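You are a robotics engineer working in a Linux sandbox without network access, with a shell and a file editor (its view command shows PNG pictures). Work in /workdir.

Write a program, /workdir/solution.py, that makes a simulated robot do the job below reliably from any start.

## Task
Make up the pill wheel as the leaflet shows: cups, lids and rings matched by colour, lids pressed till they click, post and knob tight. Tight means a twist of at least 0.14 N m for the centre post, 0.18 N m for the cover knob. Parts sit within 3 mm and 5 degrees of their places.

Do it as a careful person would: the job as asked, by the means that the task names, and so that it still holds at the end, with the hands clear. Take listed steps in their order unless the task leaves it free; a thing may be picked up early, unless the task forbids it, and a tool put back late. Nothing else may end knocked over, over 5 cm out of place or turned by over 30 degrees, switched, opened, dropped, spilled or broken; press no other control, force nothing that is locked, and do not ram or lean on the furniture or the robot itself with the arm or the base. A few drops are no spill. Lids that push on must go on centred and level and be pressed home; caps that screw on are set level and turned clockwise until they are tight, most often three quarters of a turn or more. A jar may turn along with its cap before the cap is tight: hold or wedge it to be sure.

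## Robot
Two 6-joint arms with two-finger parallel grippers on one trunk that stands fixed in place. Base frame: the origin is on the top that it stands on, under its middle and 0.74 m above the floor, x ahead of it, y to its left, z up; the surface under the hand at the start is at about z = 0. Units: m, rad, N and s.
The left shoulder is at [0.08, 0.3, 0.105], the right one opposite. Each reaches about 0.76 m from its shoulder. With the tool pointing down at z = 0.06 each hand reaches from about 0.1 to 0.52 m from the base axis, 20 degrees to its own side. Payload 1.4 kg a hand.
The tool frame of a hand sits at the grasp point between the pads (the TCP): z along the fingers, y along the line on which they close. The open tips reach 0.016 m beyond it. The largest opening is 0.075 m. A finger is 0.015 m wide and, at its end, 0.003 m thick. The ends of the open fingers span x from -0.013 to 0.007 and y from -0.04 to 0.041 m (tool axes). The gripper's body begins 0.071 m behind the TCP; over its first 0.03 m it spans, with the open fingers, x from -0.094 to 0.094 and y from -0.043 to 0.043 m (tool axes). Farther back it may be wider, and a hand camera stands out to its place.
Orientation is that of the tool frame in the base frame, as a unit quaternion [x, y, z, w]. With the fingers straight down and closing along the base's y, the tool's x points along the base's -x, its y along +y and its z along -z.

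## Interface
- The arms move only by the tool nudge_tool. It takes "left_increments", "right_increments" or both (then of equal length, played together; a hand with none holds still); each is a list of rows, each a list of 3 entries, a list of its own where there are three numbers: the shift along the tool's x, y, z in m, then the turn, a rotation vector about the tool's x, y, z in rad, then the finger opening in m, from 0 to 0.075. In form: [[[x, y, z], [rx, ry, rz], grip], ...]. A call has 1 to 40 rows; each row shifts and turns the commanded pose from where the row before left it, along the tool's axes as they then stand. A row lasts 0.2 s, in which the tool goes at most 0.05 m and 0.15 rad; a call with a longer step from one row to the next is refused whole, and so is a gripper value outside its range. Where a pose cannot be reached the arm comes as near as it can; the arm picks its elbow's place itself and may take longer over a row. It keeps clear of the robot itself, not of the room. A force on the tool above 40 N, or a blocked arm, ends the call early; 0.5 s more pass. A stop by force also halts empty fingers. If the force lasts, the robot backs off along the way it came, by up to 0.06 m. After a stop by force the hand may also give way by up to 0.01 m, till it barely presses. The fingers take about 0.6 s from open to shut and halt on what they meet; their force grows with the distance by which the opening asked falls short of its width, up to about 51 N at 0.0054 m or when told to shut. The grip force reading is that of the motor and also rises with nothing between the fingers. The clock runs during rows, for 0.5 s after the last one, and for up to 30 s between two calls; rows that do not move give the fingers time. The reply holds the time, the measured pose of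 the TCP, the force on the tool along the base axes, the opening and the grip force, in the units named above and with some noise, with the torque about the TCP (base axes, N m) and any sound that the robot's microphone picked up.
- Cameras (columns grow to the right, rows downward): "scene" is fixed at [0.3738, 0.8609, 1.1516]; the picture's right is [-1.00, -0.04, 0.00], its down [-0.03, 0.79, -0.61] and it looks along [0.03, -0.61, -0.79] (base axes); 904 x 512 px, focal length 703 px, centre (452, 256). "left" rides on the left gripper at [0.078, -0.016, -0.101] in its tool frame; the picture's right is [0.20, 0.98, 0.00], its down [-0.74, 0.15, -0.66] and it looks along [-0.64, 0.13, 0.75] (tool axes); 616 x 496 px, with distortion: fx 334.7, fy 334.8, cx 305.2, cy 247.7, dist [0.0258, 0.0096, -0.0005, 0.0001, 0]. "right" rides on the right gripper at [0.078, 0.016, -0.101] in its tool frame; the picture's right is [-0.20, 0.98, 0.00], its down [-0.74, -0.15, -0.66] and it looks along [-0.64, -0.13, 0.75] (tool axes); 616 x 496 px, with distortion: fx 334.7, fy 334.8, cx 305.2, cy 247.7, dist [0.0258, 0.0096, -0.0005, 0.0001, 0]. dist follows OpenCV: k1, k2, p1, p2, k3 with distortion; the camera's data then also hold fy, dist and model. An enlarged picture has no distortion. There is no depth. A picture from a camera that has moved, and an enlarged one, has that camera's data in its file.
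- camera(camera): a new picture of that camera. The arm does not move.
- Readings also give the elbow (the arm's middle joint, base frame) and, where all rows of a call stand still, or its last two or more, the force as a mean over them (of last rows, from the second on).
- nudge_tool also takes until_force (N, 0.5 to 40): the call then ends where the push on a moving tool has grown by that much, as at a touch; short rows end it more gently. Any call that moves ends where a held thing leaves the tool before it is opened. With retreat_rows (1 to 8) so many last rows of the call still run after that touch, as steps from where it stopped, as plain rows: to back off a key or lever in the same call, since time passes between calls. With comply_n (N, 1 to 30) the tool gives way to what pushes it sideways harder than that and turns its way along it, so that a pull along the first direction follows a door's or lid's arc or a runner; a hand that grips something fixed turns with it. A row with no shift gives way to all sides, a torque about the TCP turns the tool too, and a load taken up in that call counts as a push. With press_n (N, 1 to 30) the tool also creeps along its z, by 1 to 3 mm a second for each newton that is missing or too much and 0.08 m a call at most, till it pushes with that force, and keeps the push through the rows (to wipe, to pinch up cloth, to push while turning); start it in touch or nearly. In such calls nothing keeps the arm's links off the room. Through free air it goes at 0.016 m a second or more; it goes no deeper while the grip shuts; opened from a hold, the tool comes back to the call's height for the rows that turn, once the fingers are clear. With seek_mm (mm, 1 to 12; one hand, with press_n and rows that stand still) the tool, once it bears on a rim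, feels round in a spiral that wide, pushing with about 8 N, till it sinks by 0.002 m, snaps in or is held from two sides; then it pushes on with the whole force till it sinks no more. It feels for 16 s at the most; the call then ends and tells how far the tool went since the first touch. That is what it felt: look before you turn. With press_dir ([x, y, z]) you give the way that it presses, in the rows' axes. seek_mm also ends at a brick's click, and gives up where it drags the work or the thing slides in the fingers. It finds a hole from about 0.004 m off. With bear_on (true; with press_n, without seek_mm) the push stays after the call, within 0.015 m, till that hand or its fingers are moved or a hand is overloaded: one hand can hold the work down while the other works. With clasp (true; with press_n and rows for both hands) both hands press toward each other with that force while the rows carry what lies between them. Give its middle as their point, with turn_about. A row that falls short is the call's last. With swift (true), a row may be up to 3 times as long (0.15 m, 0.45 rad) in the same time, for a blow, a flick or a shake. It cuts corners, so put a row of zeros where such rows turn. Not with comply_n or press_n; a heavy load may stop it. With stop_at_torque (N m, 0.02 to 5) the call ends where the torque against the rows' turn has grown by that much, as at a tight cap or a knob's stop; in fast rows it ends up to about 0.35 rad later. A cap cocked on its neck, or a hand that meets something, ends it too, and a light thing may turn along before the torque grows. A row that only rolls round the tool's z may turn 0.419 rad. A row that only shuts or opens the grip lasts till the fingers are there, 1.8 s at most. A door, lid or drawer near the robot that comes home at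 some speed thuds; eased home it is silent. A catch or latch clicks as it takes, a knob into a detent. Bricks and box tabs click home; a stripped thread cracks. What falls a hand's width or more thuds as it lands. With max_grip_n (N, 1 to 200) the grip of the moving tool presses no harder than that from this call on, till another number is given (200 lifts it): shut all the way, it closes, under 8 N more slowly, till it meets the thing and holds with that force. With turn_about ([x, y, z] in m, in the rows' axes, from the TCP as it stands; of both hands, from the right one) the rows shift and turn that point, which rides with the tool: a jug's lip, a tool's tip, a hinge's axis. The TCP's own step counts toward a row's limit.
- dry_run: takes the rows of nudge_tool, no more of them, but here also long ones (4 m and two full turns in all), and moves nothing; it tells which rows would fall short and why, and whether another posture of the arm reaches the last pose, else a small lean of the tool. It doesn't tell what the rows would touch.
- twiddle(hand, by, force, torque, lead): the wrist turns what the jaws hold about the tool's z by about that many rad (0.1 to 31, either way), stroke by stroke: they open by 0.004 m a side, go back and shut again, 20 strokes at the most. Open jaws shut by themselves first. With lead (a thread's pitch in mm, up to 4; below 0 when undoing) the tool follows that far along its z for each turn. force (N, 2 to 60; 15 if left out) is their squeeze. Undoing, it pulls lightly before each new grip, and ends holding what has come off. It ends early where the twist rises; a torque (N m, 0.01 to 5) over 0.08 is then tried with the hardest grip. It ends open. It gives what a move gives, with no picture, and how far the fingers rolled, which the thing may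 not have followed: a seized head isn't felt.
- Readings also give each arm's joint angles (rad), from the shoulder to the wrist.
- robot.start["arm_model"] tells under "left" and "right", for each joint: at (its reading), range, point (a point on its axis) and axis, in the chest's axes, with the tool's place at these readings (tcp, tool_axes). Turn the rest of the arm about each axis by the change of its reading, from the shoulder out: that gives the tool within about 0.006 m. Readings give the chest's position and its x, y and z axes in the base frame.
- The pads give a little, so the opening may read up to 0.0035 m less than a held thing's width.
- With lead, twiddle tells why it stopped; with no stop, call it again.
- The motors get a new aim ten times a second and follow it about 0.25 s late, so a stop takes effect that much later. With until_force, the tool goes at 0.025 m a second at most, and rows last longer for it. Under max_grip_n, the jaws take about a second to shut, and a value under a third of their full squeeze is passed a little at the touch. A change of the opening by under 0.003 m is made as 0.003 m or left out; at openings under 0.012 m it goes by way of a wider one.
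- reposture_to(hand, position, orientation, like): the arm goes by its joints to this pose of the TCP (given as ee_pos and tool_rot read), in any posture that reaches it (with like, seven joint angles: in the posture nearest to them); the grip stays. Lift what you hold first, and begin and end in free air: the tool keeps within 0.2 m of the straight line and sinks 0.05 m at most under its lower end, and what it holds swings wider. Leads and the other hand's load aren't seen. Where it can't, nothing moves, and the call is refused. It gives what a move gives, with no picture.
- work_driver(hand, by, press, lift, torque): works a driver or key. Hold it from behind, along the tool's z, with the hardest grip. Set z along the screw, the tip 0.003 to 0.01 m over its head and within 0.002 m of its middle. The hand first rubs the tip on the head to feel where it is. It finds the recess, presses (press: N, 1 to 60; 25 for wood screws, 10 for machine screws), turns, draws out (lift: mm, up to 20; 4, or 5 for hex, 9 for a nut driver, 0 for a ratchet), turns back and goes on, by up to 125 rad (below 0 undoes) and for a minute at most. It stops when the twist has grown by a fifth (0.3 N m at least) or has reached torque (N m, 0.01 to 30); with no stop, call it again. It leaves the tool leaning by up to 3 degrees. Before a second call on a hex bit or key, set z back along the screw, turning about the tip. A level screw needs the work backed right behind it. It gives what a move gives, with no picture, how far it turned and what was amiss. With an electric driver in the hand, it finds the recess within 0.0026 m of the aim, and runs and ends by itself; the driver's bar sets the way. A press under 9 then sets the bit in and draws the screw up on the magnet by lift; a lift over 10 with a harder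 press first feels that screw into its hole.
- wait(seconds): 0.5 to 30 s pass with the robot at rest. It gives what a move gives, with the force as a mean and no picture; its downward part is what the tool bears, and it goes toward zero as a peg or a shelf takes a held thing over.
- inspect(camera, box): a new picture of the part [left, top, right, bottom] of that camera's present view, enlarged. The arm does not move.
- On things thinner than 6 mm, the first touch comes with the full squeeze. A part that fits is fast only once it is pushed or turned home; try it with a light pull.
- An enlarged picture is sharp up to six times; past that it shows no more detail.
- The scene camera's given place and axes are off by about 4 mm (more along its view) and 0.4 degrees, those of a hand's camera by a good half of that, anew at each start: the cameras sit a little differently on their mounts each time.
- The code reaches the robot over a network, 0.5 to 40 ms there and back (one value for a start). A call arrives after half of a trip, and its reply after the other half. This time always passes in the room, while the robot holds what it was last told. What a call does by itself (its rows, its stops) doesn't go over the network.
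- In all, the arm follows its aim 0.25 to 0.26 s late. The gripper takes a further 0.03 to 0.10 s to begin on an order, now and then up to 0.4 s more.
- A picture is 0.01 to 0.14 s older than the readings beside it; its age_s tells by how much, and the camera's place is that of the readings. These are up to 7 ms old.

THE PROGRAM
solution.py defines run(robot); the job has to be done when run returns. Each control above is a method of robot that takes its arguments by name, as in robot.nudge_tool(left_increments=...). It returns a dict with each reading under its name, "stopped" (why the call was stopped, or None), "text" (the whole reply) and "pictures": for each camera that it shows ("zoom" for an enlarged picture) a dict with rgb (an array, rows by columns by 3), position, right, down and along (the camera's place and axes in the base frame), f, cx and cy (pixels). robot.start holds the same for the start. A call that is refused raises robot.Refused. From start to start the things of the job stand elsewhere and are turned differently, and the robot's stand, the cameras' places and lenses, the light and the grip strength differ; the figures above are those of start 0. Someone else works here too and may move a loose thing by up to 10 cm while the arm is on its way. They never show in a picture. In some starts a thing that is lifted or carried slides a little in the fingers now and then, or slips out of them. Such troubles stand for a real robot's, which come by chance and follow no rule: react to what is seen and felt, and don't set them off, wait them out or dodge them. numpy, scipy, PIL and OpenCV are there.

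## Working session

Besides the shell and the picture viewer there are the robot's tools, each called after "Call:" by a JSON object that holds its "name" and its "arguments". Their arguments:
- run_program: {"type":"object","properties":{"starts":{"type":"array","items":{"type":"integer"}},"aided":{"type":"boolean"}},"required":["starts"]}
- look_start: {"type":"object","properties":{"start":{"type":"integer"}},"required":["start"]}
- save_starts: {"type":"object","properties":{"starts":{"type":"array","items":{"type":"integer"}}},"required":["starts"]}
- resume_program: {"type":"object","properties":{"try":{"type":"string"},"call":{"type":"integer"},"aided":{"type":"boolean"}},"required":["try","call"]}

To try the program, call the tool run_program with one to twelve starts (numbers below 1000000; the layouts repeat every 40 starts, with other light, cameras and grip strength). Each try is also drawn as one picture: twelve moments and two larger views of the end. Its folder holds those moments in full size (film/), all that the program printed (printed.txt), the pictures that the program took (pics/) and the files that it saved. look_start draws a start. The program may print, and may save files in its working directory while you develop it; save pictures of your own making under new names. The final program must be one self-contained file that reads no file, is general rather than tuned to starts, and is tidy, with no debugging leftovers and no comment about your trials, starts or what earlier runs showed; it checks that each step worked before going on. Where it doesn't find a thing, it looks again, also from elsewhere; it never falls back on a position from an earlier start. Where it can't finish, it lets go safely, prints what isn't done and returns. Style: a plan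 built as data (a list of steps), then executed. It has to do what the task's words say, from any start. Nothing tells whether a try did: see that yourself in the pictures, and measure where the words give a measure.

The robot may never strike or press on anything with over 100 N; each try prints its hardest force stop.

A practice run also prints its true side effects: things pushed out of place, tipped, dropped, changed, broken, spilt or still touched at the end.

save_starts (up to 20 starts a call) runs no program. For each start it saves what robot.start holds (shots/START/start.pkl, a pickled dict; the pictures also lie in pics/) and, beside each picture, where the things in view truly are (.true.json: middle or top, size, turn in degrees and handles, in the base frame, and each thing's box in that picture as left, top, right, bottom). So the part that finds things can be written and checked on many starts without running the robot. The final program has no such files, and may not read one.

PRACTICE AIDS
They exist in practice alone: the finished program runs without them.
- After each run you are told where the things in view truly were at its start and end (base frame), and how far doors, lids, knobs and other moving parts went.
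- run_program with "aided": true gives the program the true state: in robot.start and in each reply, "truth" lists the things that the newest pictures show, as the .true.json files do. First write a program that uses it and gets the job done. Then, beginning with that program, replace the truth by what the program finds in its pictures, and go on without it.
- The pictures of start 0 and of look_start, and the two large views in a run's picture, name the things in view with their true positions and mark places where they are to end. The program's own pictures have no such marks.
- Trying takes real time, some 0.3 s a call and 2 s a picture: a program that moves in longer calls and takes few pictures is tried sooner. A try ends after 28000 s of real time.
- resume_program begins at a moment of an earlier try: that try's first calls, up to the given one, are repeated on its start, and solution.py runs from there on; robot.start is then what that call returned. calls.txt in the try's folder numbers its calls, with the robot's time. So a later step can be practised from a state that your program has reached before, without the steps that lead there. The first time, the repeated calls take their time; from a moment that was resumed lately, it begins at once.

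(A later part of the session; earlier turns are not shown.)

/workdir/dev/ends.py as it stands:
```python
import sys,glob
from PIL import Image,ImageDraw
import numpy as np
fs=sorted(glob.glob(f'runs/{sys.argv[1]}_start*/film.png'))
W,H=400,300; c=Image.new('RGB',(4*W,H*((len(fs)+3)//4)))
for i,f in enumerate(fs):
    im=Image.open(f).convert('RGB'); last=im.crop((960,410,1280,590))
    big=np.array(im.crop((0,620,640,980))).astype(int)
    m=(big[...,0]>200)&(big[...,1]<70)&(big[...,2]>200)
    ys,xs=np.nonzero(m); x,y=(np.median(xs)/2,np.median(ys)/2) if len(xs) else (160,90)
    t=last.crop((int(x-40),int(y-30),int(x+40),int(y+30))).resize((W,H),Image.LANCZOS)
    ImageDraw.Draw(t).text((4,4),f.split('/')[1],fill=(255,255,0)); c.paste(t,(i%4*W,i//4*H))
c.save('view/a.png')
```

Call:
{"name": "run_program", "arguments": {"starts": [6085,6087,6093,6096,6101,6103,6104,6107,6108,6109,6110,6113]}}

```text
start 6085: the program ran to its end; ended at 1590 s after 1309 calls; force stops 0; side effects: none; picture: runs/071_start6085/film.png
truly, at the start (base frame, m): pill wheel base middle [0.398, 0.157, 0.013], turned -129.0 degrees; red pill cup middle [0.568, 0.22, 0.014], turned 27.0 degrees; orange pill cup middle [0.551, 0.323, 0.014], turned 124.0 degrees; yellow pill cup middle [0.738, 0.309, 0.014], turned 126.0 degrees; green pill cup middle [0.695, 0.433, 0.014], turned 67.0 degrees; blue pill cup middle [0.329, 0.309, 0.014], turned -168.0 degrees; purple pill cup middle [0.642, 0.313, 0.014], turned 37.0 degrees; pink pill cup middle [0.455, 0.417, 0.014], turned -166.0 degrees; clear cover middle [0.777, 0.13, 0.029], turned 10.0 degrees; red cup lid middle [0.239, -0.095, 0.006], turned -5.0 degrees; orange cup lid middle [0.326, -0.103,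 0.006], turned -126.0 degrees; yellow cup lid middle [0.323, 0.026, 0.006], turned -143.0 degrees; green cup lid middle [0.127, -0.179, 0.006], turned 7.0 degrees; blue cup lid middle [0.102, -0.02, 0.006], turned -154.0 degrees; purple cup lid middle [0.198, 0.01, 0.006], turned 88.0 degrees; pink cup lid middle [0.297, -0.03, 0.006], turned -39.0 degrees
truly, at the end (base frame, m): pill wheel base middle [0.407, 0.157, 0.013], turned -141.0 degrees; red pill cup middle [0.371, 0.202, 0.028], turned 69.0 degrees; orange pill cup middle [0.42, 0.213, 0.028], turned -159.0 degrees; yellow pill cup middle [0.459, 0.182, 0.028], turned 121.0 degrees; green pill cup middle [0.459, 0.132, 0.028], turned 41.0 degrees; blue pill cup middle [0.42, 0.1, 0.028], turned 157.0 degrees; purple pill cup middle [0.371, 0.111, 0.028], turned -7.0 degrees; pink pill cup middle [0.349, 0.157, 0.028], turned 168.0 degrees; clear cover middle [0.407, 0.156, 0.045], turned -57.0 degrees; red cup lid middle [0.371, 0.202, 0.042], turned -2.0 degrees; orange cup lid middle [0.42, 0.213, 0.042], turned -173.0 degrees; yellow cup lid middle [0.459, 0.182, 0.042], turned -138.0 degrees; green cup lid middle [0.459, 0.132, 0.042], turned -88.0 degrees; blue cup lid middle [0.42, 0.1, 0.042], turned -111.0 degrees; purple cup lid middle [0.371, 0.111, 0.042], turned 131.0 degrees; pink cup lid middle [0.349, 0.157, 0.042], turned -56.0 degrees
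put the purple cup in its ring: the purple cup is not where it was
put the cover on: the left arm stopped in row 3 (left hand): the held thing left the tool; the commanded pose is now the measured one
put the cover on: the left arm stopped in row 5 (left hand): the held thing left the tool; the commanded pose is now the measured one
The pill wheel is made up.

start 6087: the program ran to its end; ended at 1622 s after 1280 calls; force stops 0; side effects: none; picture: runs/071_start6087/film.png
truly, at the start (base frame, m): pill wheel base middle [0.41, 0.154, 0.013], turned -140.0 degrees; red pill cup middle [0.621, 0.115, 0.014], turned -140.0 degrees; orange pill cup middle [0.59, 0.211, 0.014], turned -31.0 degrees; yellow pill cup middle [0.699, 0.331, 0.014], turned 1.0 degrees; green pill cup middle [0.648, 0.371, 0.014], turned -101.0 degrees; blue pill cup middle [0.348, 0.39, 0.014], turned 97.0 degrees; purple pill cup middle [0.499, 0.282, 0.014], turned -74.0 degrees; pink pill cup middle [0.572, 0.405, 0.014], turned 101.0 degrees; clear cover middle [0.759, 0.179, 0.029], turned 31.0 degrees; orange cup lid middle [0.261, -0.079, 0.006], turned -105.0 degrees; green cup lid middle [0.27, -0.17, 0.006], turned -162.0 degrees; blue cup lid middle [0.162, -0.152, 0.006], turned 12.0 degrees; purple cup lid middle [0.243, 0.06, 0.006], turned -127.0 degrees; pink cup lid middle [0.348, -0.104, 0.006], turned 99.0 degrees; centre post middle [0.462, -0.037, 0.013], turned 109.0 degrees; cover knob middle [0.409, -0.132, 0.009], turned 173.0 degrees
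truly, at the end (base frame, m): pill wheel base middle [0.419, 0.162, 0.013], turned -155.0 degrees; red pill cup middle [0.396, 0.214, 0.028], turned -121.0 degrees; orange pill cup middle [0.446, 0.213, 0.028], turned -72.0 degrees; yellow pill cup middle [0.477, 0.173, 0.028], turned -28.0 degrees; green pill cup middle [0.465, 0.124, 0.028], turned -130.0 degrees; purple pill cup middle [0.374, 0.126, 0.028], turned -114.0 degrees; pink pill cup middle [0.364, 0.175, 0.028], turned 2.0 degrees; clear cover middle [0.419, 0.162, 0.045], turned 14.0 degrees; red cup lid middle [0.396, 0.214, 0.042], turned -150.0 degrees; orange cup lid middle [0.446, 0.213, 0.042], turned -55.0 degrees; yellow cup lid middle [0.477, 0.173, 0.042], turned -152.0 degrees; green cup lid middle [0.465, 0.124, 0.042], turned -52.0 degrees; blue cup lid middle [0.419, 0.103, 0.042], turned -76.0 degrees; purple cup lid middle [0.374, 0.126, 0.042], turned -117.0 degrees; pink cup lid middle [0.364, 0.175, 0.042], turned 19.0 degrees; centre post middle [0.419, 0.162, 0.048], turned 118.0 degrees
The pill wheel is made up.

start 6093: the program ran to its end; ended at 1366 s after 1120 calls; force stops 0; side effects: none; picture: runs/071_start6093/film.png
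truly, at the start (base frame, m): pill wheel base middle [0.351, 0.221, 0.013], turned 45.0 degrees; red pill cup middle [0.482, 0.122, 0.014], turned -146.0 degrees; orange pill cup middle [0.549, 0.227, 0.014], turned -77.0 degrees; yellow pill cup middle [0.612, 0.344, 0.014], turned 177.0 degrees; green pill cup middle [0.632, 0.487, 0.014], turned 72.0 degrees; blue pill cup middle [0.421, 0.355, 0.014], turned -176.0 degrees; purple pill cup middle [0.513, 0.326, 0.014], turned -40.0 degrees; pink pill cup middle [0.502, 0.509, 0.014], turned -36.0 degrees; clear cover middle [0.754, 0.163, 0.029], turned -117.0 degrees; red cup lid middle [0.137, -0.054, 0.006], turned 115.0 degrees; yellow cup lid middle [0.261, 0.062, 0.006], turned 19.0 degrees; green cup lid middle [0.183, -0.117, 0.006], turned -104.0 degrees; blue cup lid middle [0.187, -0.242, 0.006], turned -13.0 degrees; pink cup lid middle [0.381, -0.016, 0.006], turned -148.0 degrees; centre post middle [0.417, 0.055, 0.013], turned 4.0 degrees; cover knob middle [0.355, -0.08, 0.009], turned 31.0 degrees
truly, at the end (base frame, m): pill wheel base middle [0.355, 0.222, 0.013], turned 39.0 degrees; red pill cup middle [0.392, 0.177, 0.028], turned -106.0 degrees; orange pill cup middle [0.343, 0.165, 0.028], turned 12.0 degrees; yellow pill cup middle [0.303, 0.196, 0.028], turned 124.0 degrees; green pill cup middle [0.303, 0.247, 0.028], turned 100.0 degrees; blue pill cup middle [0.341, 0.279, 0.028], turned 172.0 degrees; purple pill cup middle [0.39, 0.268, 0.028], turned -21.0 degrees; pink pill cup middle [0.413, 0.223, 0.028], turned 24.0 degrees; clear cover middle [0.353, 0.222, 0.045], turned -136.0 degrees; red cup lid middle [0.392, 0.177, 0.042], turned -175.0 degrees; orange cup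 lid middle [0.343, 0.165, 0.042], turned -137.0 degrees; yellow cup lid middle [0.303, 0.196, 0.042], turned 29.0 degrees; green cup lid middle [0.303, 0.247, 0.042], turned -45.0 degrees; blue cup lid middle [0.341, 0.279, 0.042], turned 116.0 degrees; purple cup lid middle [0.39, 0.268, 0.042], turned 173.0 degrees; pink cup lid middle [0.413, 0.223, 0.042], turned -119.0 degrees
The pill wheel is made up.

start 6096: the program ran to its end; ended at 1503 s after 1210 calls; force stops 0; side effects: none; picture: runs/071_start6096/film.png
truly, at the start (base frame, m): pill wheel base middle [0.302, 0.26, 0.013], turned -89.0 degrees; red pill cup middle [0.223, 0.398, 0.014], turned -94.0 degrees; orange pill cup middle [0.163, 0.493, 0.014], turned -148.0 degrees; yellow pill cup middle [0.377, 0.57, 0.014], turned 132.0 degrees; green pill cup middle [0.208, 0.666, 0.014], turned -156.0 degrees; blue pill cup middle [0.366, 0.42, 0.014], turned 4.0 degrees; purple pill cup middle [0.307, 0.416, 0.014], turned 26.0 degrees; pink pill cup middle [0.309, 0.481, 0.014], turned -123.0 degrees; clear cover middle [0.542, 0.507, 0.029], turned -173.0 degrees; red cup lid middle [0.199, 0.07, 0.006], turned 100.0 degrees; orange cup lid middle [0.472, -0.048, 0.006], turned -32.0 degrees; yellow cup lid middle [0.254, 0.115, 0.006], turned 1.0 degrees; green cup lid middle [0.386, -0.007, 0.006], turned 14.0 degrees; purple cup lid middle [0.266, 0.005, 0.006], turned 113.0 degrees; pink cup lid middle [0.391, 0.08, 0.006], turned 53.0 degrees; centre post middle [0.442, 0.159, 0.013], turned 82.0 degrees
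truly, at the end (base frame, m): pill wheel base middle [0.302, 0.259, 0.013], turned -85.0 degrees; red pill cup middle [0.244, 0.254, 0.028], turned -135.0 degrees; orange pill cup middle [0.262, 0.301, 0.028], turned 172.0 degrees; yellow pill cup middle [0.311, 0.316, 0.028], turned 93.0 degrees; green pill cup middle [0.352, 0.289, 0.028], turned 134.0 degrees; blue pill cup middle [0.356, 0.238, 0.028], turned -26.0 degrees; purple pill cup middle [0.32, 0.204, 0.028], turned -2.0 degrees; pink pill cup middle [0.27, 0.211, 0.028], turned 176.0 degrees; clear cover middle [0.302, 0.259, 0.045], turned 138.0 degrees; red cup lid middle [0.244, 0.254, 0.042], turned 160.0 degrees; orange cup lid middle [0.262, 0.301, 0.042], turned 18.0 degrees; yellow cup lid middle [0.311, 0.316, 0.042], turned 51.0 degrees; green cup lid middle [0.352, 0.289, 0.042], turned 113.0 degrees; blue cup lid middle [0.356, 0.238, 0.042], turned -94.0 degrees; purple cup lid middle [0.32, 0.204, 0.042], turned 143.0 degrees; pink cup lid middle [0.27, 0.211, 0.042], turned 63.0 degrees
The pill wheel is made up.

start 6101: the program ran to its end; ended at 1544 s after 1232 calls; force stops 0; side effects: none; picture: runs/071_start6101/film.png
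truly, at the start (base frame, m): pill wheel base middle [0.377, 0.143, 0.013], turned 137.0 degrees; red pill cup middle [0.599, 0.242, 0.014], turned -152.0 degrees; orange pill cup middle [0.478, 0.375, 0.014], turned 126.0 degrees; yellow pill cup middle [0.695, 0.334, 0.014], turned -175.0 degrees; green pill cup middle [0.617, 0.517, 0.014], turned -3.0 degrees; blue pill cup middle [0.546, 0.194, 0.014], turned 155.0 degrees; purple pill cup middle [0.557, 0.342, 0.014], turned -56.0 degrees; pink pill cup middle [0.517, 0.505, 0.014], turned 104.0 degrees; clear cover middle [0.707, 0.127, 0.029], turned 63.0 degrees; red cup lid middle [0.17, 0.14, 0.006], turned 160.0 degrees; orange cup lid middle [0.285, -0.18, 0.006], turned 114.0 degrees; yellow cup lid middle [0.196, 0.219, 0.006], turned 114.0 degrees; green cup lid middle [0.254, -0.261, 0.006], turned -140.0 degrees; blue cup lid middle [0.093, 0.055, 0.006], turned 129.0 degrees; purple cup lid middle [0.191, 0.027, 0.006], turned -159.0 degrees; pink cup lid middle [0.251, -0.015, 0.006], turned -108.0 degrees
truly, at the end (base frame, m): pill wheel base middle [0.38, 0.148, 0.013], turned 132.0 degrees; red pill cup middle [0.423, 0.187, 0.028], turned 169.0 degrees; orange pill cup middle [0.438, 0.139, 0.028], turned 79.0 degrees; yellow pill cup middle [0.409, 0.097, 0.028], turned 146.0 degrees; green pill cup middle [0.358, 0.094, 0.028], turned -63.0 degrees; blue pill cup middle [0.325, 0.131, 0.028], turned -155.0 degrees; purple pill cup middle [0.333, 0.181, 0.028], turned 95.0 degrees; pink pill cup middle [0.376, 0.205, 0.028], turned -174.0 degrees; clear cover middle [0.379, 0.149, 0.045], turned -126.0 degrees; red cup lid middle [0.423, 0.187, 0.042], turned -170.0 degrees; orange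 cup lid middle [0.438, 0.139, 0.042], turned 174.0 degrees; yellow cup lid middle [0.409, 0.097, 0.042], turned 85.0 degrees; green cup lid middle [0.358, 0.094, 0.042], turned -52.0 degrees; blue cup lid middle [0.325, 0.131, 0.042], turned 109.0 degrees; purple cup lid middle [0.333, 0.181, 0.042], turned -123.0 degrees; pink cup lid middle [0.376, 0.205, 0.042], turned -59.0 degrees
set the post on: the left arm stopped in row 4 (left hand): the held thing left the tool; the commanded pose is now the measured one
The pill wheel is made up.

start 6103: the program ran to its end; ended at 1582 s after 1272 calls; force stops 0; side effects: none; picture: runs/071_start6103/film.png
truly, at the start (base frame, m): pill wheel base middle [0.344, 0.129, 0.013], turned -132.0 degrees; red pill cup middle [0.542, 0.122, 0.014], turned 61.0 degrees; orange pill cup middle [0.487, 0.218, 0.014], turned 89.0 degrees; yellow pill cup middle [0.668, 0.344, 0.014], turned -75.0 degrees; green pill cup middle [0.678, 0.444, 0.014], turned 34.0 degrees; blue pill cup middle [0.402, 0.343, 0.014], turned 58.0 degrees; purple pill cup middle [0.554, 0.312, 0.014], turned -69.0 degrees; pink pill cup middle [0.36, 0.399, 0.014], turned -11.0 degrees; clear cover middle [0.746, 0.156, 0.029], turned -94.0 degrees; red cup lid middle [0.144, -0.057, 0.006], turned 152.0 degrees; orange cup lid middle [0.214, -0.076, 0.006], turned -105.0 degrees; yellow cup lid middle [0.199, 0.007, 0.006], turned -137.0 degrees; green cup lid middle [0.205, -0.213, 0.006], turned 91.0 degrees; blue cup lid middle [0.1, -0.172, 0.006], turned -14.0 degrees; purple cup lid middle [0.142, 0.072, 0.006], turned 167.0 degrees; pink cup lid middle [0.295, -0.042, 0.006], turned -40.0 degrees
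truly, at the end (base frame, m): pill wheel base middle [0.35, 0.128, 0.013], turned -138.0 degrees; red pill cup middle [0.312, 0.17, 0.028], turned 132.0 degrees; orange pill cup middle [0.359, 0.184, 0.028], turned 80.0 degrees; yellow pill cup middle [0.4, 0.156, 0.028], turned -103.0 degrees; green pill cup middle [0.403, 0.106, 0.028], turned -5.0 degrees; blue pill cup middle [0.367, 0.072, 0.028], turned 19.0 degrees; pink pill cup middle [0.293, 0.124, 0.028], turned -99.0 degrees; clear cover middle [0.35, 0.127, 0.045], turned -82.0 degrees; red cup lid middle [0.312, 0.17, 0.042], turned -167.0 degrees; orange cup lid middle [0.359, 0.184, 0.042], turned -55.0 degrees; yellow cup lid middle [0.4, 0.156, 0.042], turned -96.0 degrees; green cup lid middle [0.403, 0.106, 0.042], turned -158.0 degrees; blue cup lid middle [0.367, 0.072, 0.042], turned -72.0 degrees; purple cup lid middle [0.318, 0.08, 0.042], turned -163.0 degrees; pink cup lid middle [0.293, 0.124, 0.042], turned -49.0 degrees; centre post middle [0.35, 0.128, 0.048], turned 65.0 degrees
The pill wheel is made up.

start 6104: the program ran to its end; ended at 1514 s after 1236 calls; force stops 0; side effects: none; picture: runs/071_start6104/film.png
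truly, at the start (base frame, m): pill wheel base middle [0.303, 0.151, 0.013], turned -72.0 degrees; red pill cup middle [0.533, 0.024, 0.014], turned -32.0 degrees; orange pill cup middle [0.506, 0.261, 0.014], turned 16.0 degrees; yellow pill cup middle [0.679, 0.238, 0.014], turned -68.0 degrees; green pill cup middle [0.568, 0.423, 0.014], turned -68.0 degrees; blue pill cup middle [0.418, 0.303, 0.014], turned 145.0 degrees; purple pill cup middle [0.571, 0.089, 0.014], turned 120.0 degrees; pink pill cup middle [0.554, 0.335, 0.014], turned -47.0 degrees; clear cover middle [0.749, 0.048, 0.029], turned -70.0 degrees; red cup lid middle [0.196, -0.235, 0.006], turned -147.0 degrees; orange cup lid middle [0.136, -0.113, 0.006], turned -112.0 degrees; yellow cup lid middle [0.166, 0.012, 0.006], turned 27.0 degrees; green cup lid middle [0.24, -0.29, 0.006], turned -2.0 degrees; blue cup lid middle [-0.022, -0.148, 0.006], turned 25.0 degrees; purple cup lid middle [0.21, -0.032, 0.006], turned -25.0 degrees; pink cup lid middle [0.261, -0.076, 0.006], turned -108.0 degrees
truly, at the end (base frame, m): pill wheel base middle [0.299, 0.15, 0.013], turned -72.0 degrees; red pill cup middle [0.244, 0.131, 0.028], turned -21.0 degrees; orange pill cup middle [0.251, 0.182, 0.028], turned -33.0 degrees; yellow pill cup middle [0.294, 0.207, 0.028], turned -68.0 degrees; green pill cup middle [0.341, 0.189, 0.028], turned -86.0 degrees; blue pill cup middle [0.357, 0.141, 0.028], turned 116.0 degrees; purple pill cup middle [0.329, 0.099, 0.028], turned 101.0 degrees; pink pill cup middle [0.279, 0.095, 0.028], turned 161.0 degrees; clear cover middle [0.298, 0.149, 0.045], turned -158.0 degrees; red cup lid middle [0.244, 0.131, 0.042], turned -66.0 degrees; orange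 cup lid middle [0.251, 0.182, 0.042], turned -51.0 degrees; yellow cup lid middle [0.294, 0.207, 0.042], turned 88.0 degrees; green cup lid middle [0.341, 0.189, 0.042], turned 180.0 degrees; blue cup lid middle [0.357, 0.141, 0.042], turned 57.0 degrees; purple cup lid middle [0.329, 0.099, 0.042], turned 5.0 degrees; pink cup lid middle [0.279, 0.095, 0.042], turned -87.0 degrees
The pill wheel is made up.

start 6107: the program ran to its end; ended at 1532 s after 1216 calls; force stops 0; side effects: none; picture: runs/071_start6107/film.png
truly, at the start (base frame, m): pill wheel base middle [0.333, 0.143, 0.013], turned -91.0 degrees; red pill cup middle [0.387, 0.321, 0.014], turned -77.0 degrees; orange pill cup middle [0.319, 0.4, 0.014], turned -24.0 degrees; yellow pill cup middle [0.396, 0.498, 0.014], turned 142.0 degrees; green pill cup middle [0.337, 0.57, 0.014], turned -164.0 degrees; blue pill cup middle [0.321, 0.309, 0.014], turned 111.0 degrees; purple pill cup middle [0.429, 0.399, 0.014], turned -13.0 degrees; pink pill cup middle [0.204, 0.429, 0.014], turned 64.0 degrees; clear cover middle [0.568, 0.464, 0.029], turned -79.0 degrees; red cup lid middle [0.343, -0.188, 0.006], turned 57.0 degrees; orange cup lid middle [0.387, -0.087, 0.006], turned -159.0 degrees; yellow cup lid middle [0.188, 0.053, 0.006], turned -78.0 degrees; green cup lid middle [0.439, -0.258, 0.006], turned -81.0 degrees; blue cup lid middle [0.233, -0.202, 0.006], turned 6.0 degrees; purple cup lid middle [0.324, -0.095, 0.006], turned -69.0 degrees; pink cup lid middle [0.262, -0.018, 0.006], turned 42.0 degrees
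truly, at the end (base frame, m): pill wheel base middle [0.335, 0.14, 0.013], turned -92.0 degrees; red pill cup middle [0.278, 0.142, 0.028], turned -154.0 degrees; orange pill cup middle [0.301, 0.186, 0.028], turned -93.0 degrees; yellow pill cup middle [0.351, 0.196, 0.028], turned 93.0 degrees; green pill cup middle [0.388, 0.163, 0.028], turned 139.0 degrees; blue pill cup middle [0.387, 0.112, 0.028], turned 81.0 degrees; pink pill cup middle [0.298, 0.095, 0.028], turned -15.0 degrees; clear cover middle [0.334, 0.139, 0.045], turned -46.0 degrees; red cup lid middle [0.278, 0.142, 0.042], turned 59.0 degrees; orange cup lid middle [0.301, 0.186, 0.042], turned -127.0 degrees; yellow cup lid middle [0.351, 0.196, 0.042], turned -36.0 degrees; green cup lid middle [0.388, 0.163, 0.042], turned 8.0 degrees; blue cup lid middle [0.387, 0.112, 0.042], turned 70.0 degrees; purple cup lid middle [0.346, 0.082, 0.042], turned -147.0 degrees; pink cup lid middle [0.298, 0.095, 0.042], turned 64.0 degrees; centre post middle [0.335, 0.14, 0.048], turned 165.0 degrees
The pill wheel is made up.

start 6108: the program ran to its end; ended at 1591 s after 1253 calls; force stops 0; side effects: none; picture: runs/071_start6108/film.png
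truly, at the start (base frame, m): pill wheel base middle [0.334, 0.147, 0.013], turned -88.0 degrees; red pill cup middle [0.378, 0.312, 0.014], turned -95.0 degrees; orange pill cup middle [0.298, 0.359, 0.014], turned -29.0 degrees; yellow pill cup middle [0.329, 0.439, 0.014], turned -161.0 degrees; green pill cup middle [0.254, 0.597, 0.014], turned -166.0 degrees; blue pill cup middle [0.193, 0.238, 0.014], turned -172.0 degrees; purple pill cup middle [0.433, 0.381, 0.014], turned -87.0 degrees; pink pill cup middle [0.418, 0.468, 0.014], turned 128.0 degrees; clear cover middle [0.571, 0.278, 0.029], turned 166.0 degrees; red cup lid middle [0.361, -0.186, 0.006], turned -77.0 degrees; orange cup lid middle [0.406, -0.116, 0.006], turned 7.0 degrees; yellow cup lid middle [0.282, -0.012, 0.006], turned -110.0 degrees; green cup lid middle [0.404, -0.326, 0.006], turned -55.0 degrees; blue cup lid middle [0.301, -0.28, 0.006], turned -35.0 degrees; purple cup lid middle [0.203, -0.008, 0.006], turned -63.0 degrees; pink cup lid middle [0.299, -0.081, 0.006], turned -71.0 degrees
truly, at the end (base frame, m): pill wheel base middle [0.333, 0.146, 0.013], turned -86.0 degrees; red pill cup middle [0.276, 0.142, 0.028], turned -110.0 degrees; orange pill cup middle [0.295, 0.189, 0.028], turned -82.0 degrees; yellow pill cup middle [0.343, 0.202, 0.028], turned 146.0 degrees; green pill cup middle [0.384, 0.174, 0.028], turned 124.0 degrees; blue pill cup middle [0.387, 0.123, 0.028], turned 148.0 degrees; pink pill cup middle [0.3, 0.098, 0.028], turned 60.0 degrees; clear cover middle [0.333, 0.145, 0.045], turned -158.0 degrees; red cup lid middle [0.276, 0.142, 0.042], turned -68.0 degrees; orange cup lid middle [0.295, 0.189, 0.042], turned 98.0 degrees;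 yellow cup lid middle [0.343, 0.202, 0.042], turned -81.0 degrees; green cup lid middle [0.384, 0.174, 0.042], turned 65.0 degrees; blue cup lid middle [0.387, 0.123, 0.042], turned 45.0 degrees; purple cup lid middle [0.35, 0.09, 0.042], turned -33.0 degrees; pink cup lid middle [0.3, 0.098, 0.042], turned -41.0 degrees; centre post middle [0.333, 0.146, 0.048], turned 22.0 degrees
set the pink lid on: the pink lid is not where it was
The pill wheel is made up.

start 6109: the program ran to its end; ended at 1461 s after 1185 calls; force stops 0; side effects: none; picture: runs/071_start6109/film.png
truly, at the start (base frame, m): pill wheel base middle [0.31, 0.2, 0.013], turned -90.0 degrees; red pill cup middle [0.353, 0.398, 0.014], turned 75.0 degrees; orange pill cup middle [0.154, 0.3, 0.014], turned -68.0 degrees; yellow pill cup middle [0.243, 0.458, 0.014], turned -14.0 degrees; green pill cup middle [0.205, 0.575, 0.014], turned 125.0 degrees; blue pill cup middle [0.253, 0.38, 0.014], turned 89.0 degrees; purple pill cup middle [0.441, 0.436, 0.014], turned -173.0 degrees; pink pill cup middle [0.422, 0.506, 0.014], turned -14.0 degrees; clear cover middle [0.585, 0.49, 0.029], turned 109.0 degrees; red cup lid middle [0.122, -0.053, 0.006], turned 57.0 degrees; orange cup lid middle [0.499, -0.025, 0.006], turned -22.0 degrees; yellow cup lid middle [0.127, 0.128, 0.006], turned 24.0 degrees; green cup lid middle [0.371, -0.172, 0.006], turned 56.0 degrees; blue cup lid middle [0.137, -0.174, 0.006], turned 37.0 degrees; purple cup lid middle [0.233, 0.038, 0.006], turned 146.0 degrees; pink cup lid middle [0.313, 0.059, 0.006], turned -66.0 degrees
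truly, at the end (base frame, m): pill wheel base middle [0.366, 0.232, 0.013], turned -91.0 degrees; red pill cup middle [0.308, 0.233, 0.028], turned -29.0 degrees; orange pill cup middle [0.331, 0.278, 0.028], turned -137.0 degrees; yellow pill cup middle [0.38, 0.288, 0.028], turned -64.0 degrees; green pill cup middle [0.418, 0.256, 0.028], turned 56.0 degrees; blue pill cup middle [0.417, 0.206, 0.028], turned 50.0 degrees; purple pill cup middle [0.377, 0.175, 0.028], turned 139.0 degrees; pink pill cup middle [0.329, 0.187, 0.028], turned -74.0 degrees; clear cover middle [0.366, 0.232, 0.045], turned 97.0 degrees; red cup lid middle [0.308, 0.233, 0.042], turned 78.0 degrees; orange cup lid middle [0.331, 0.278, 0.042], turned 28.0 degrees; yellow cup lid middle [0.38, 0.288, 0.042], turned 72.0 degrees; green cup lid middle [0.418, 0.256, 0.042], turned 137.0 degrees; blue cup lid middle [0.417, 0.206, 0.042], turned 18.0 degrees; purple cup lid middle [0.377, 0.175, 0.042], turned -171.0 degrees; pink cup lid middle [0.329, 0.187, 0.042], turned -45.0 degrees
calibrate the left arm: the wheel has been moved
The pill wheel is made up.

start 6110: the program ran to its end; ended at 1847 s after 1410 calls; force stops 0; side effects: none; picture: runs/071_start6110/film.png
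truly, at the start (base frame, m): pill wheel base middle [0.303, 0.326, 0.013], turned -90.0 degrees; red pill cup middle [0.273, 0.512, 0.014], turned 15.0 degrees; orange pill cup middle [0.099, 0.531, 0.014], turned 122.0 degrees; yellow pill cup middle [0.325, 0.691, 0.014], turned -71.0 degrees; green pill cup middle [0.14, 0.662, 0.014], turned -141.0 degrees; blue pill cup middle [0.143, 0.361, 0.014], turned 162.0 degrees; purple pill cup middle [0.363, 0.518, 0.014], turned -104.0 degrees; pink pill cup middle [0.192, 0.522, 0.014], turned -35.0 degrees; clear cover middle [0.563, 0.522, 0.029], turned 149.0 degrees; red cup lid middle [0.212, -0.045, 0.006], turned 56.0 degrees; orange cup lid middle [0.441, 0.102, 0.006], turned 162.0 degrees; yellow cup lid middle [0.259, 0.169, 0.006], turned -124.0 degrees; green cup lid middle [0.322, 0.02, 0.006], turned -21.0 degrees; blue cup lid middle [0.384, -0.009, 0.006], turned 67.0 degrees; purple cup lid middle [0.08, 0.113, 0.006], turned -116.0 degrees; pink cup lid middle [0.36, 0.102, 0.006], turned -71.0 degrees
truly, at the end (base frame, m): pill wheel base middle [0.305, 0.324, 0.013], turned -85.0 degrees; red pill cup middle [0.248, 0.32, 0.028], turned 37.0 degrees; orange pill cup middle [0.266, 0.366, 0.028], turned 75.0 degrees; yellow pill cup middle [0.314, 0.381, 0.028], turned -177.0 degrees; green pill cup middle [0.356, 0.353, 0.028], turned 152.0 degrees; blue pill cup middle [0.36, 0.303, 0.028], turned 175.0 degrees; pink pill cup middle [0.273, 0.276, 0.028], turned -114.0 degrees; clear cover middle [0.306, 0.324, 0.045], turned -137.0 degrees; red cup lid middle [0.248, 0.32, 0.042], turned 139.0 degrees; orange cup lid middle [0.266, 0.366, 0.042], turned -145.0 degrees; yellow cup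 lid middle [0.314, 0.381, 0.042], turned -61.0 degrees; green cup lid middle [0.356, 0.353, 0.042], turned 11.0 degrees; blue cup lid middle [0.36, 0.303, 0.042], turned 99.0 degrees; purple cup lid middle [0.323, 0.269, 0.042], turned -62.0 degrees; pink cup lid middle [0.273, 0.276, 0.042], turned -58.0 degrees; centre post middle [0.305, 0.324, 0.048], turned 75.0 degrees
The pill wheel is made up.

start 6113: the program ran to its end; ended at 1508 s after 1228 calls; force stops 0; side effects: none; picture: runs/071_start6113/film.png
truly, at the start (base frame, m): pill wheel base middle [0.306, 0.185, 0.013], turned 58.0 degrees; red pill cup middle [0.5, 0.23, 0.014], turned -64.0 degrees; orange pill cup middle [0.542, 0.326, 0.014], turned -49.0 degrees; yellow pill cup middle [0.579, 0.376, 0.014], turned -43.0 degrees; green pill cup middle [0.608, 0.452, 0.014], turned 58.0 degrees; blue pill cup middle [0.351, 0.395, 0.014], turned -110.0 degrees; purple pill cup middle [0.602, 0.3, 0.014], turned 122.0 degrees; pink pill cup middle [0.509, 0.391, 0.014], turned -32.0 degrees; clear cover middle [0.688, 0.184, 0.029], turned -142.0 degrees; red cup lid middle [0.192, 0.029, 0.006], turned -143.0 degrees; orange cup lid middle [0.361, -0.053, 0.006], turned -103.0 degrees; yellow cup lid middle [0.107, 0.16, 0.006], turned 29.0 degrees; green cup lid middle [0.186, -0.045, 0.006], turned 125.0 degrees; blue cup lid middle [0.088, -0.075, 0.006], turned 40.0 degrees; purple cup lid middle [0.057, 0.082, 0.006], turned -160.0 degrees; pink cup lid middle [0.251, -0.077, 0.006], turned -131.0 degrees
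truly, at the end (base frame, m): pill wheel base middle [0.305, 0.185, 0.013], turned 57.0 degrees; red pill cup middle [0.354, 0.153, 0.028], turned -63.0 degrees; yellow pill cup middle [0.264, 0.144, 0.028], turned 179.0 degrees; green pill cup middle [0.248, 0.192, 0.028], turned -38.0 degrees; blue pill cup middle [0.276, 0.234, 0.028], turned 177.0 degrees; purple pill cup middle [0.326, 0.239, 0.028], turned 109.0 degrees; pink pill cup middle [0.36, 0.203, 0.028], turned -10.0 degrees; clear cover middle [0.305, 0.184, 0.045], turned -122.0 degrees; red cup lid middle [0.354, 0.153, 0.042], turned -111.0 degrees; orange cup lid middle [0.311, 0.127, 0.042], turned -39.0 degrees; yellow cup lid middle [0.264, 0.144, 0.042], turned 30.0 degrees; green cup lid middle [0.248, 0.192, 0.042], turned 116.0 degrees; blue cup lid middle [0.276, 0.234, 0.042], turned 150.0 degrees; purple cup lid middle [0.326, 0.239, 0.042], turned -108.0 degrees; pink cup lid middle [0.36, 0.203, 0.042], turned -59.0 degrees; centre post middle [0.305, 0.185, 0.048], turned -48.0 degrees
put the green cup in its ring: the green cup has slid in the fingers
put the green cup in its ring: the green cup has slid in the fingers
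The pill wheel is made up.
```

```bash
cd /workdir && cat src/*.py | cmp - solution.py; wc -l solution.py; cat dev/build.sh; cat dev/knobs.py; ls; python dev/knobs.py 071
```

```text
1953 solution.py
#!/bin/bash
# usage: build.sh [extra dev files]
cd /workdir; cat src/*.py "$@" > solution.py; python -m py_compile solution.py
import sys,glob,subprocess
from PIL import Image,ImageDraw
subprocess.run(['python','dev/ends.py',sys.argv[1]]); e=Image.open('view/a.png'); 
rs=sorted(glob.glob(f'runs/{sys.argv[1]}_start*')); c=Image.new('RGB',(1560,195*((len(rs)+2)//3)))
for i,r in enumerate(rs):
    z=sorted(glob.glob(r+'/pics/*zoom.png'),key=lambda f:int(f.split('/')[-1].split('_')[0]))[-1]
    c.paste(e.crop((i%4*400,i//4*300,i%4*400+400,i//4*300+300)).resize((260,195)),(i%3*520,i//3*195))
    t=Image.open(z).convert('RGB').resize((250,195),Image.LANCZOS); ImageDraw.Draw(t).text((4,4),r[-4:],fill=(255,0,0)); c.paste(t,(i%3*520+260,i//3*195))
c.save('view/a.png')
__pycache__
dev
old
pics
runs
shots
solution.py
src
start0
view
```

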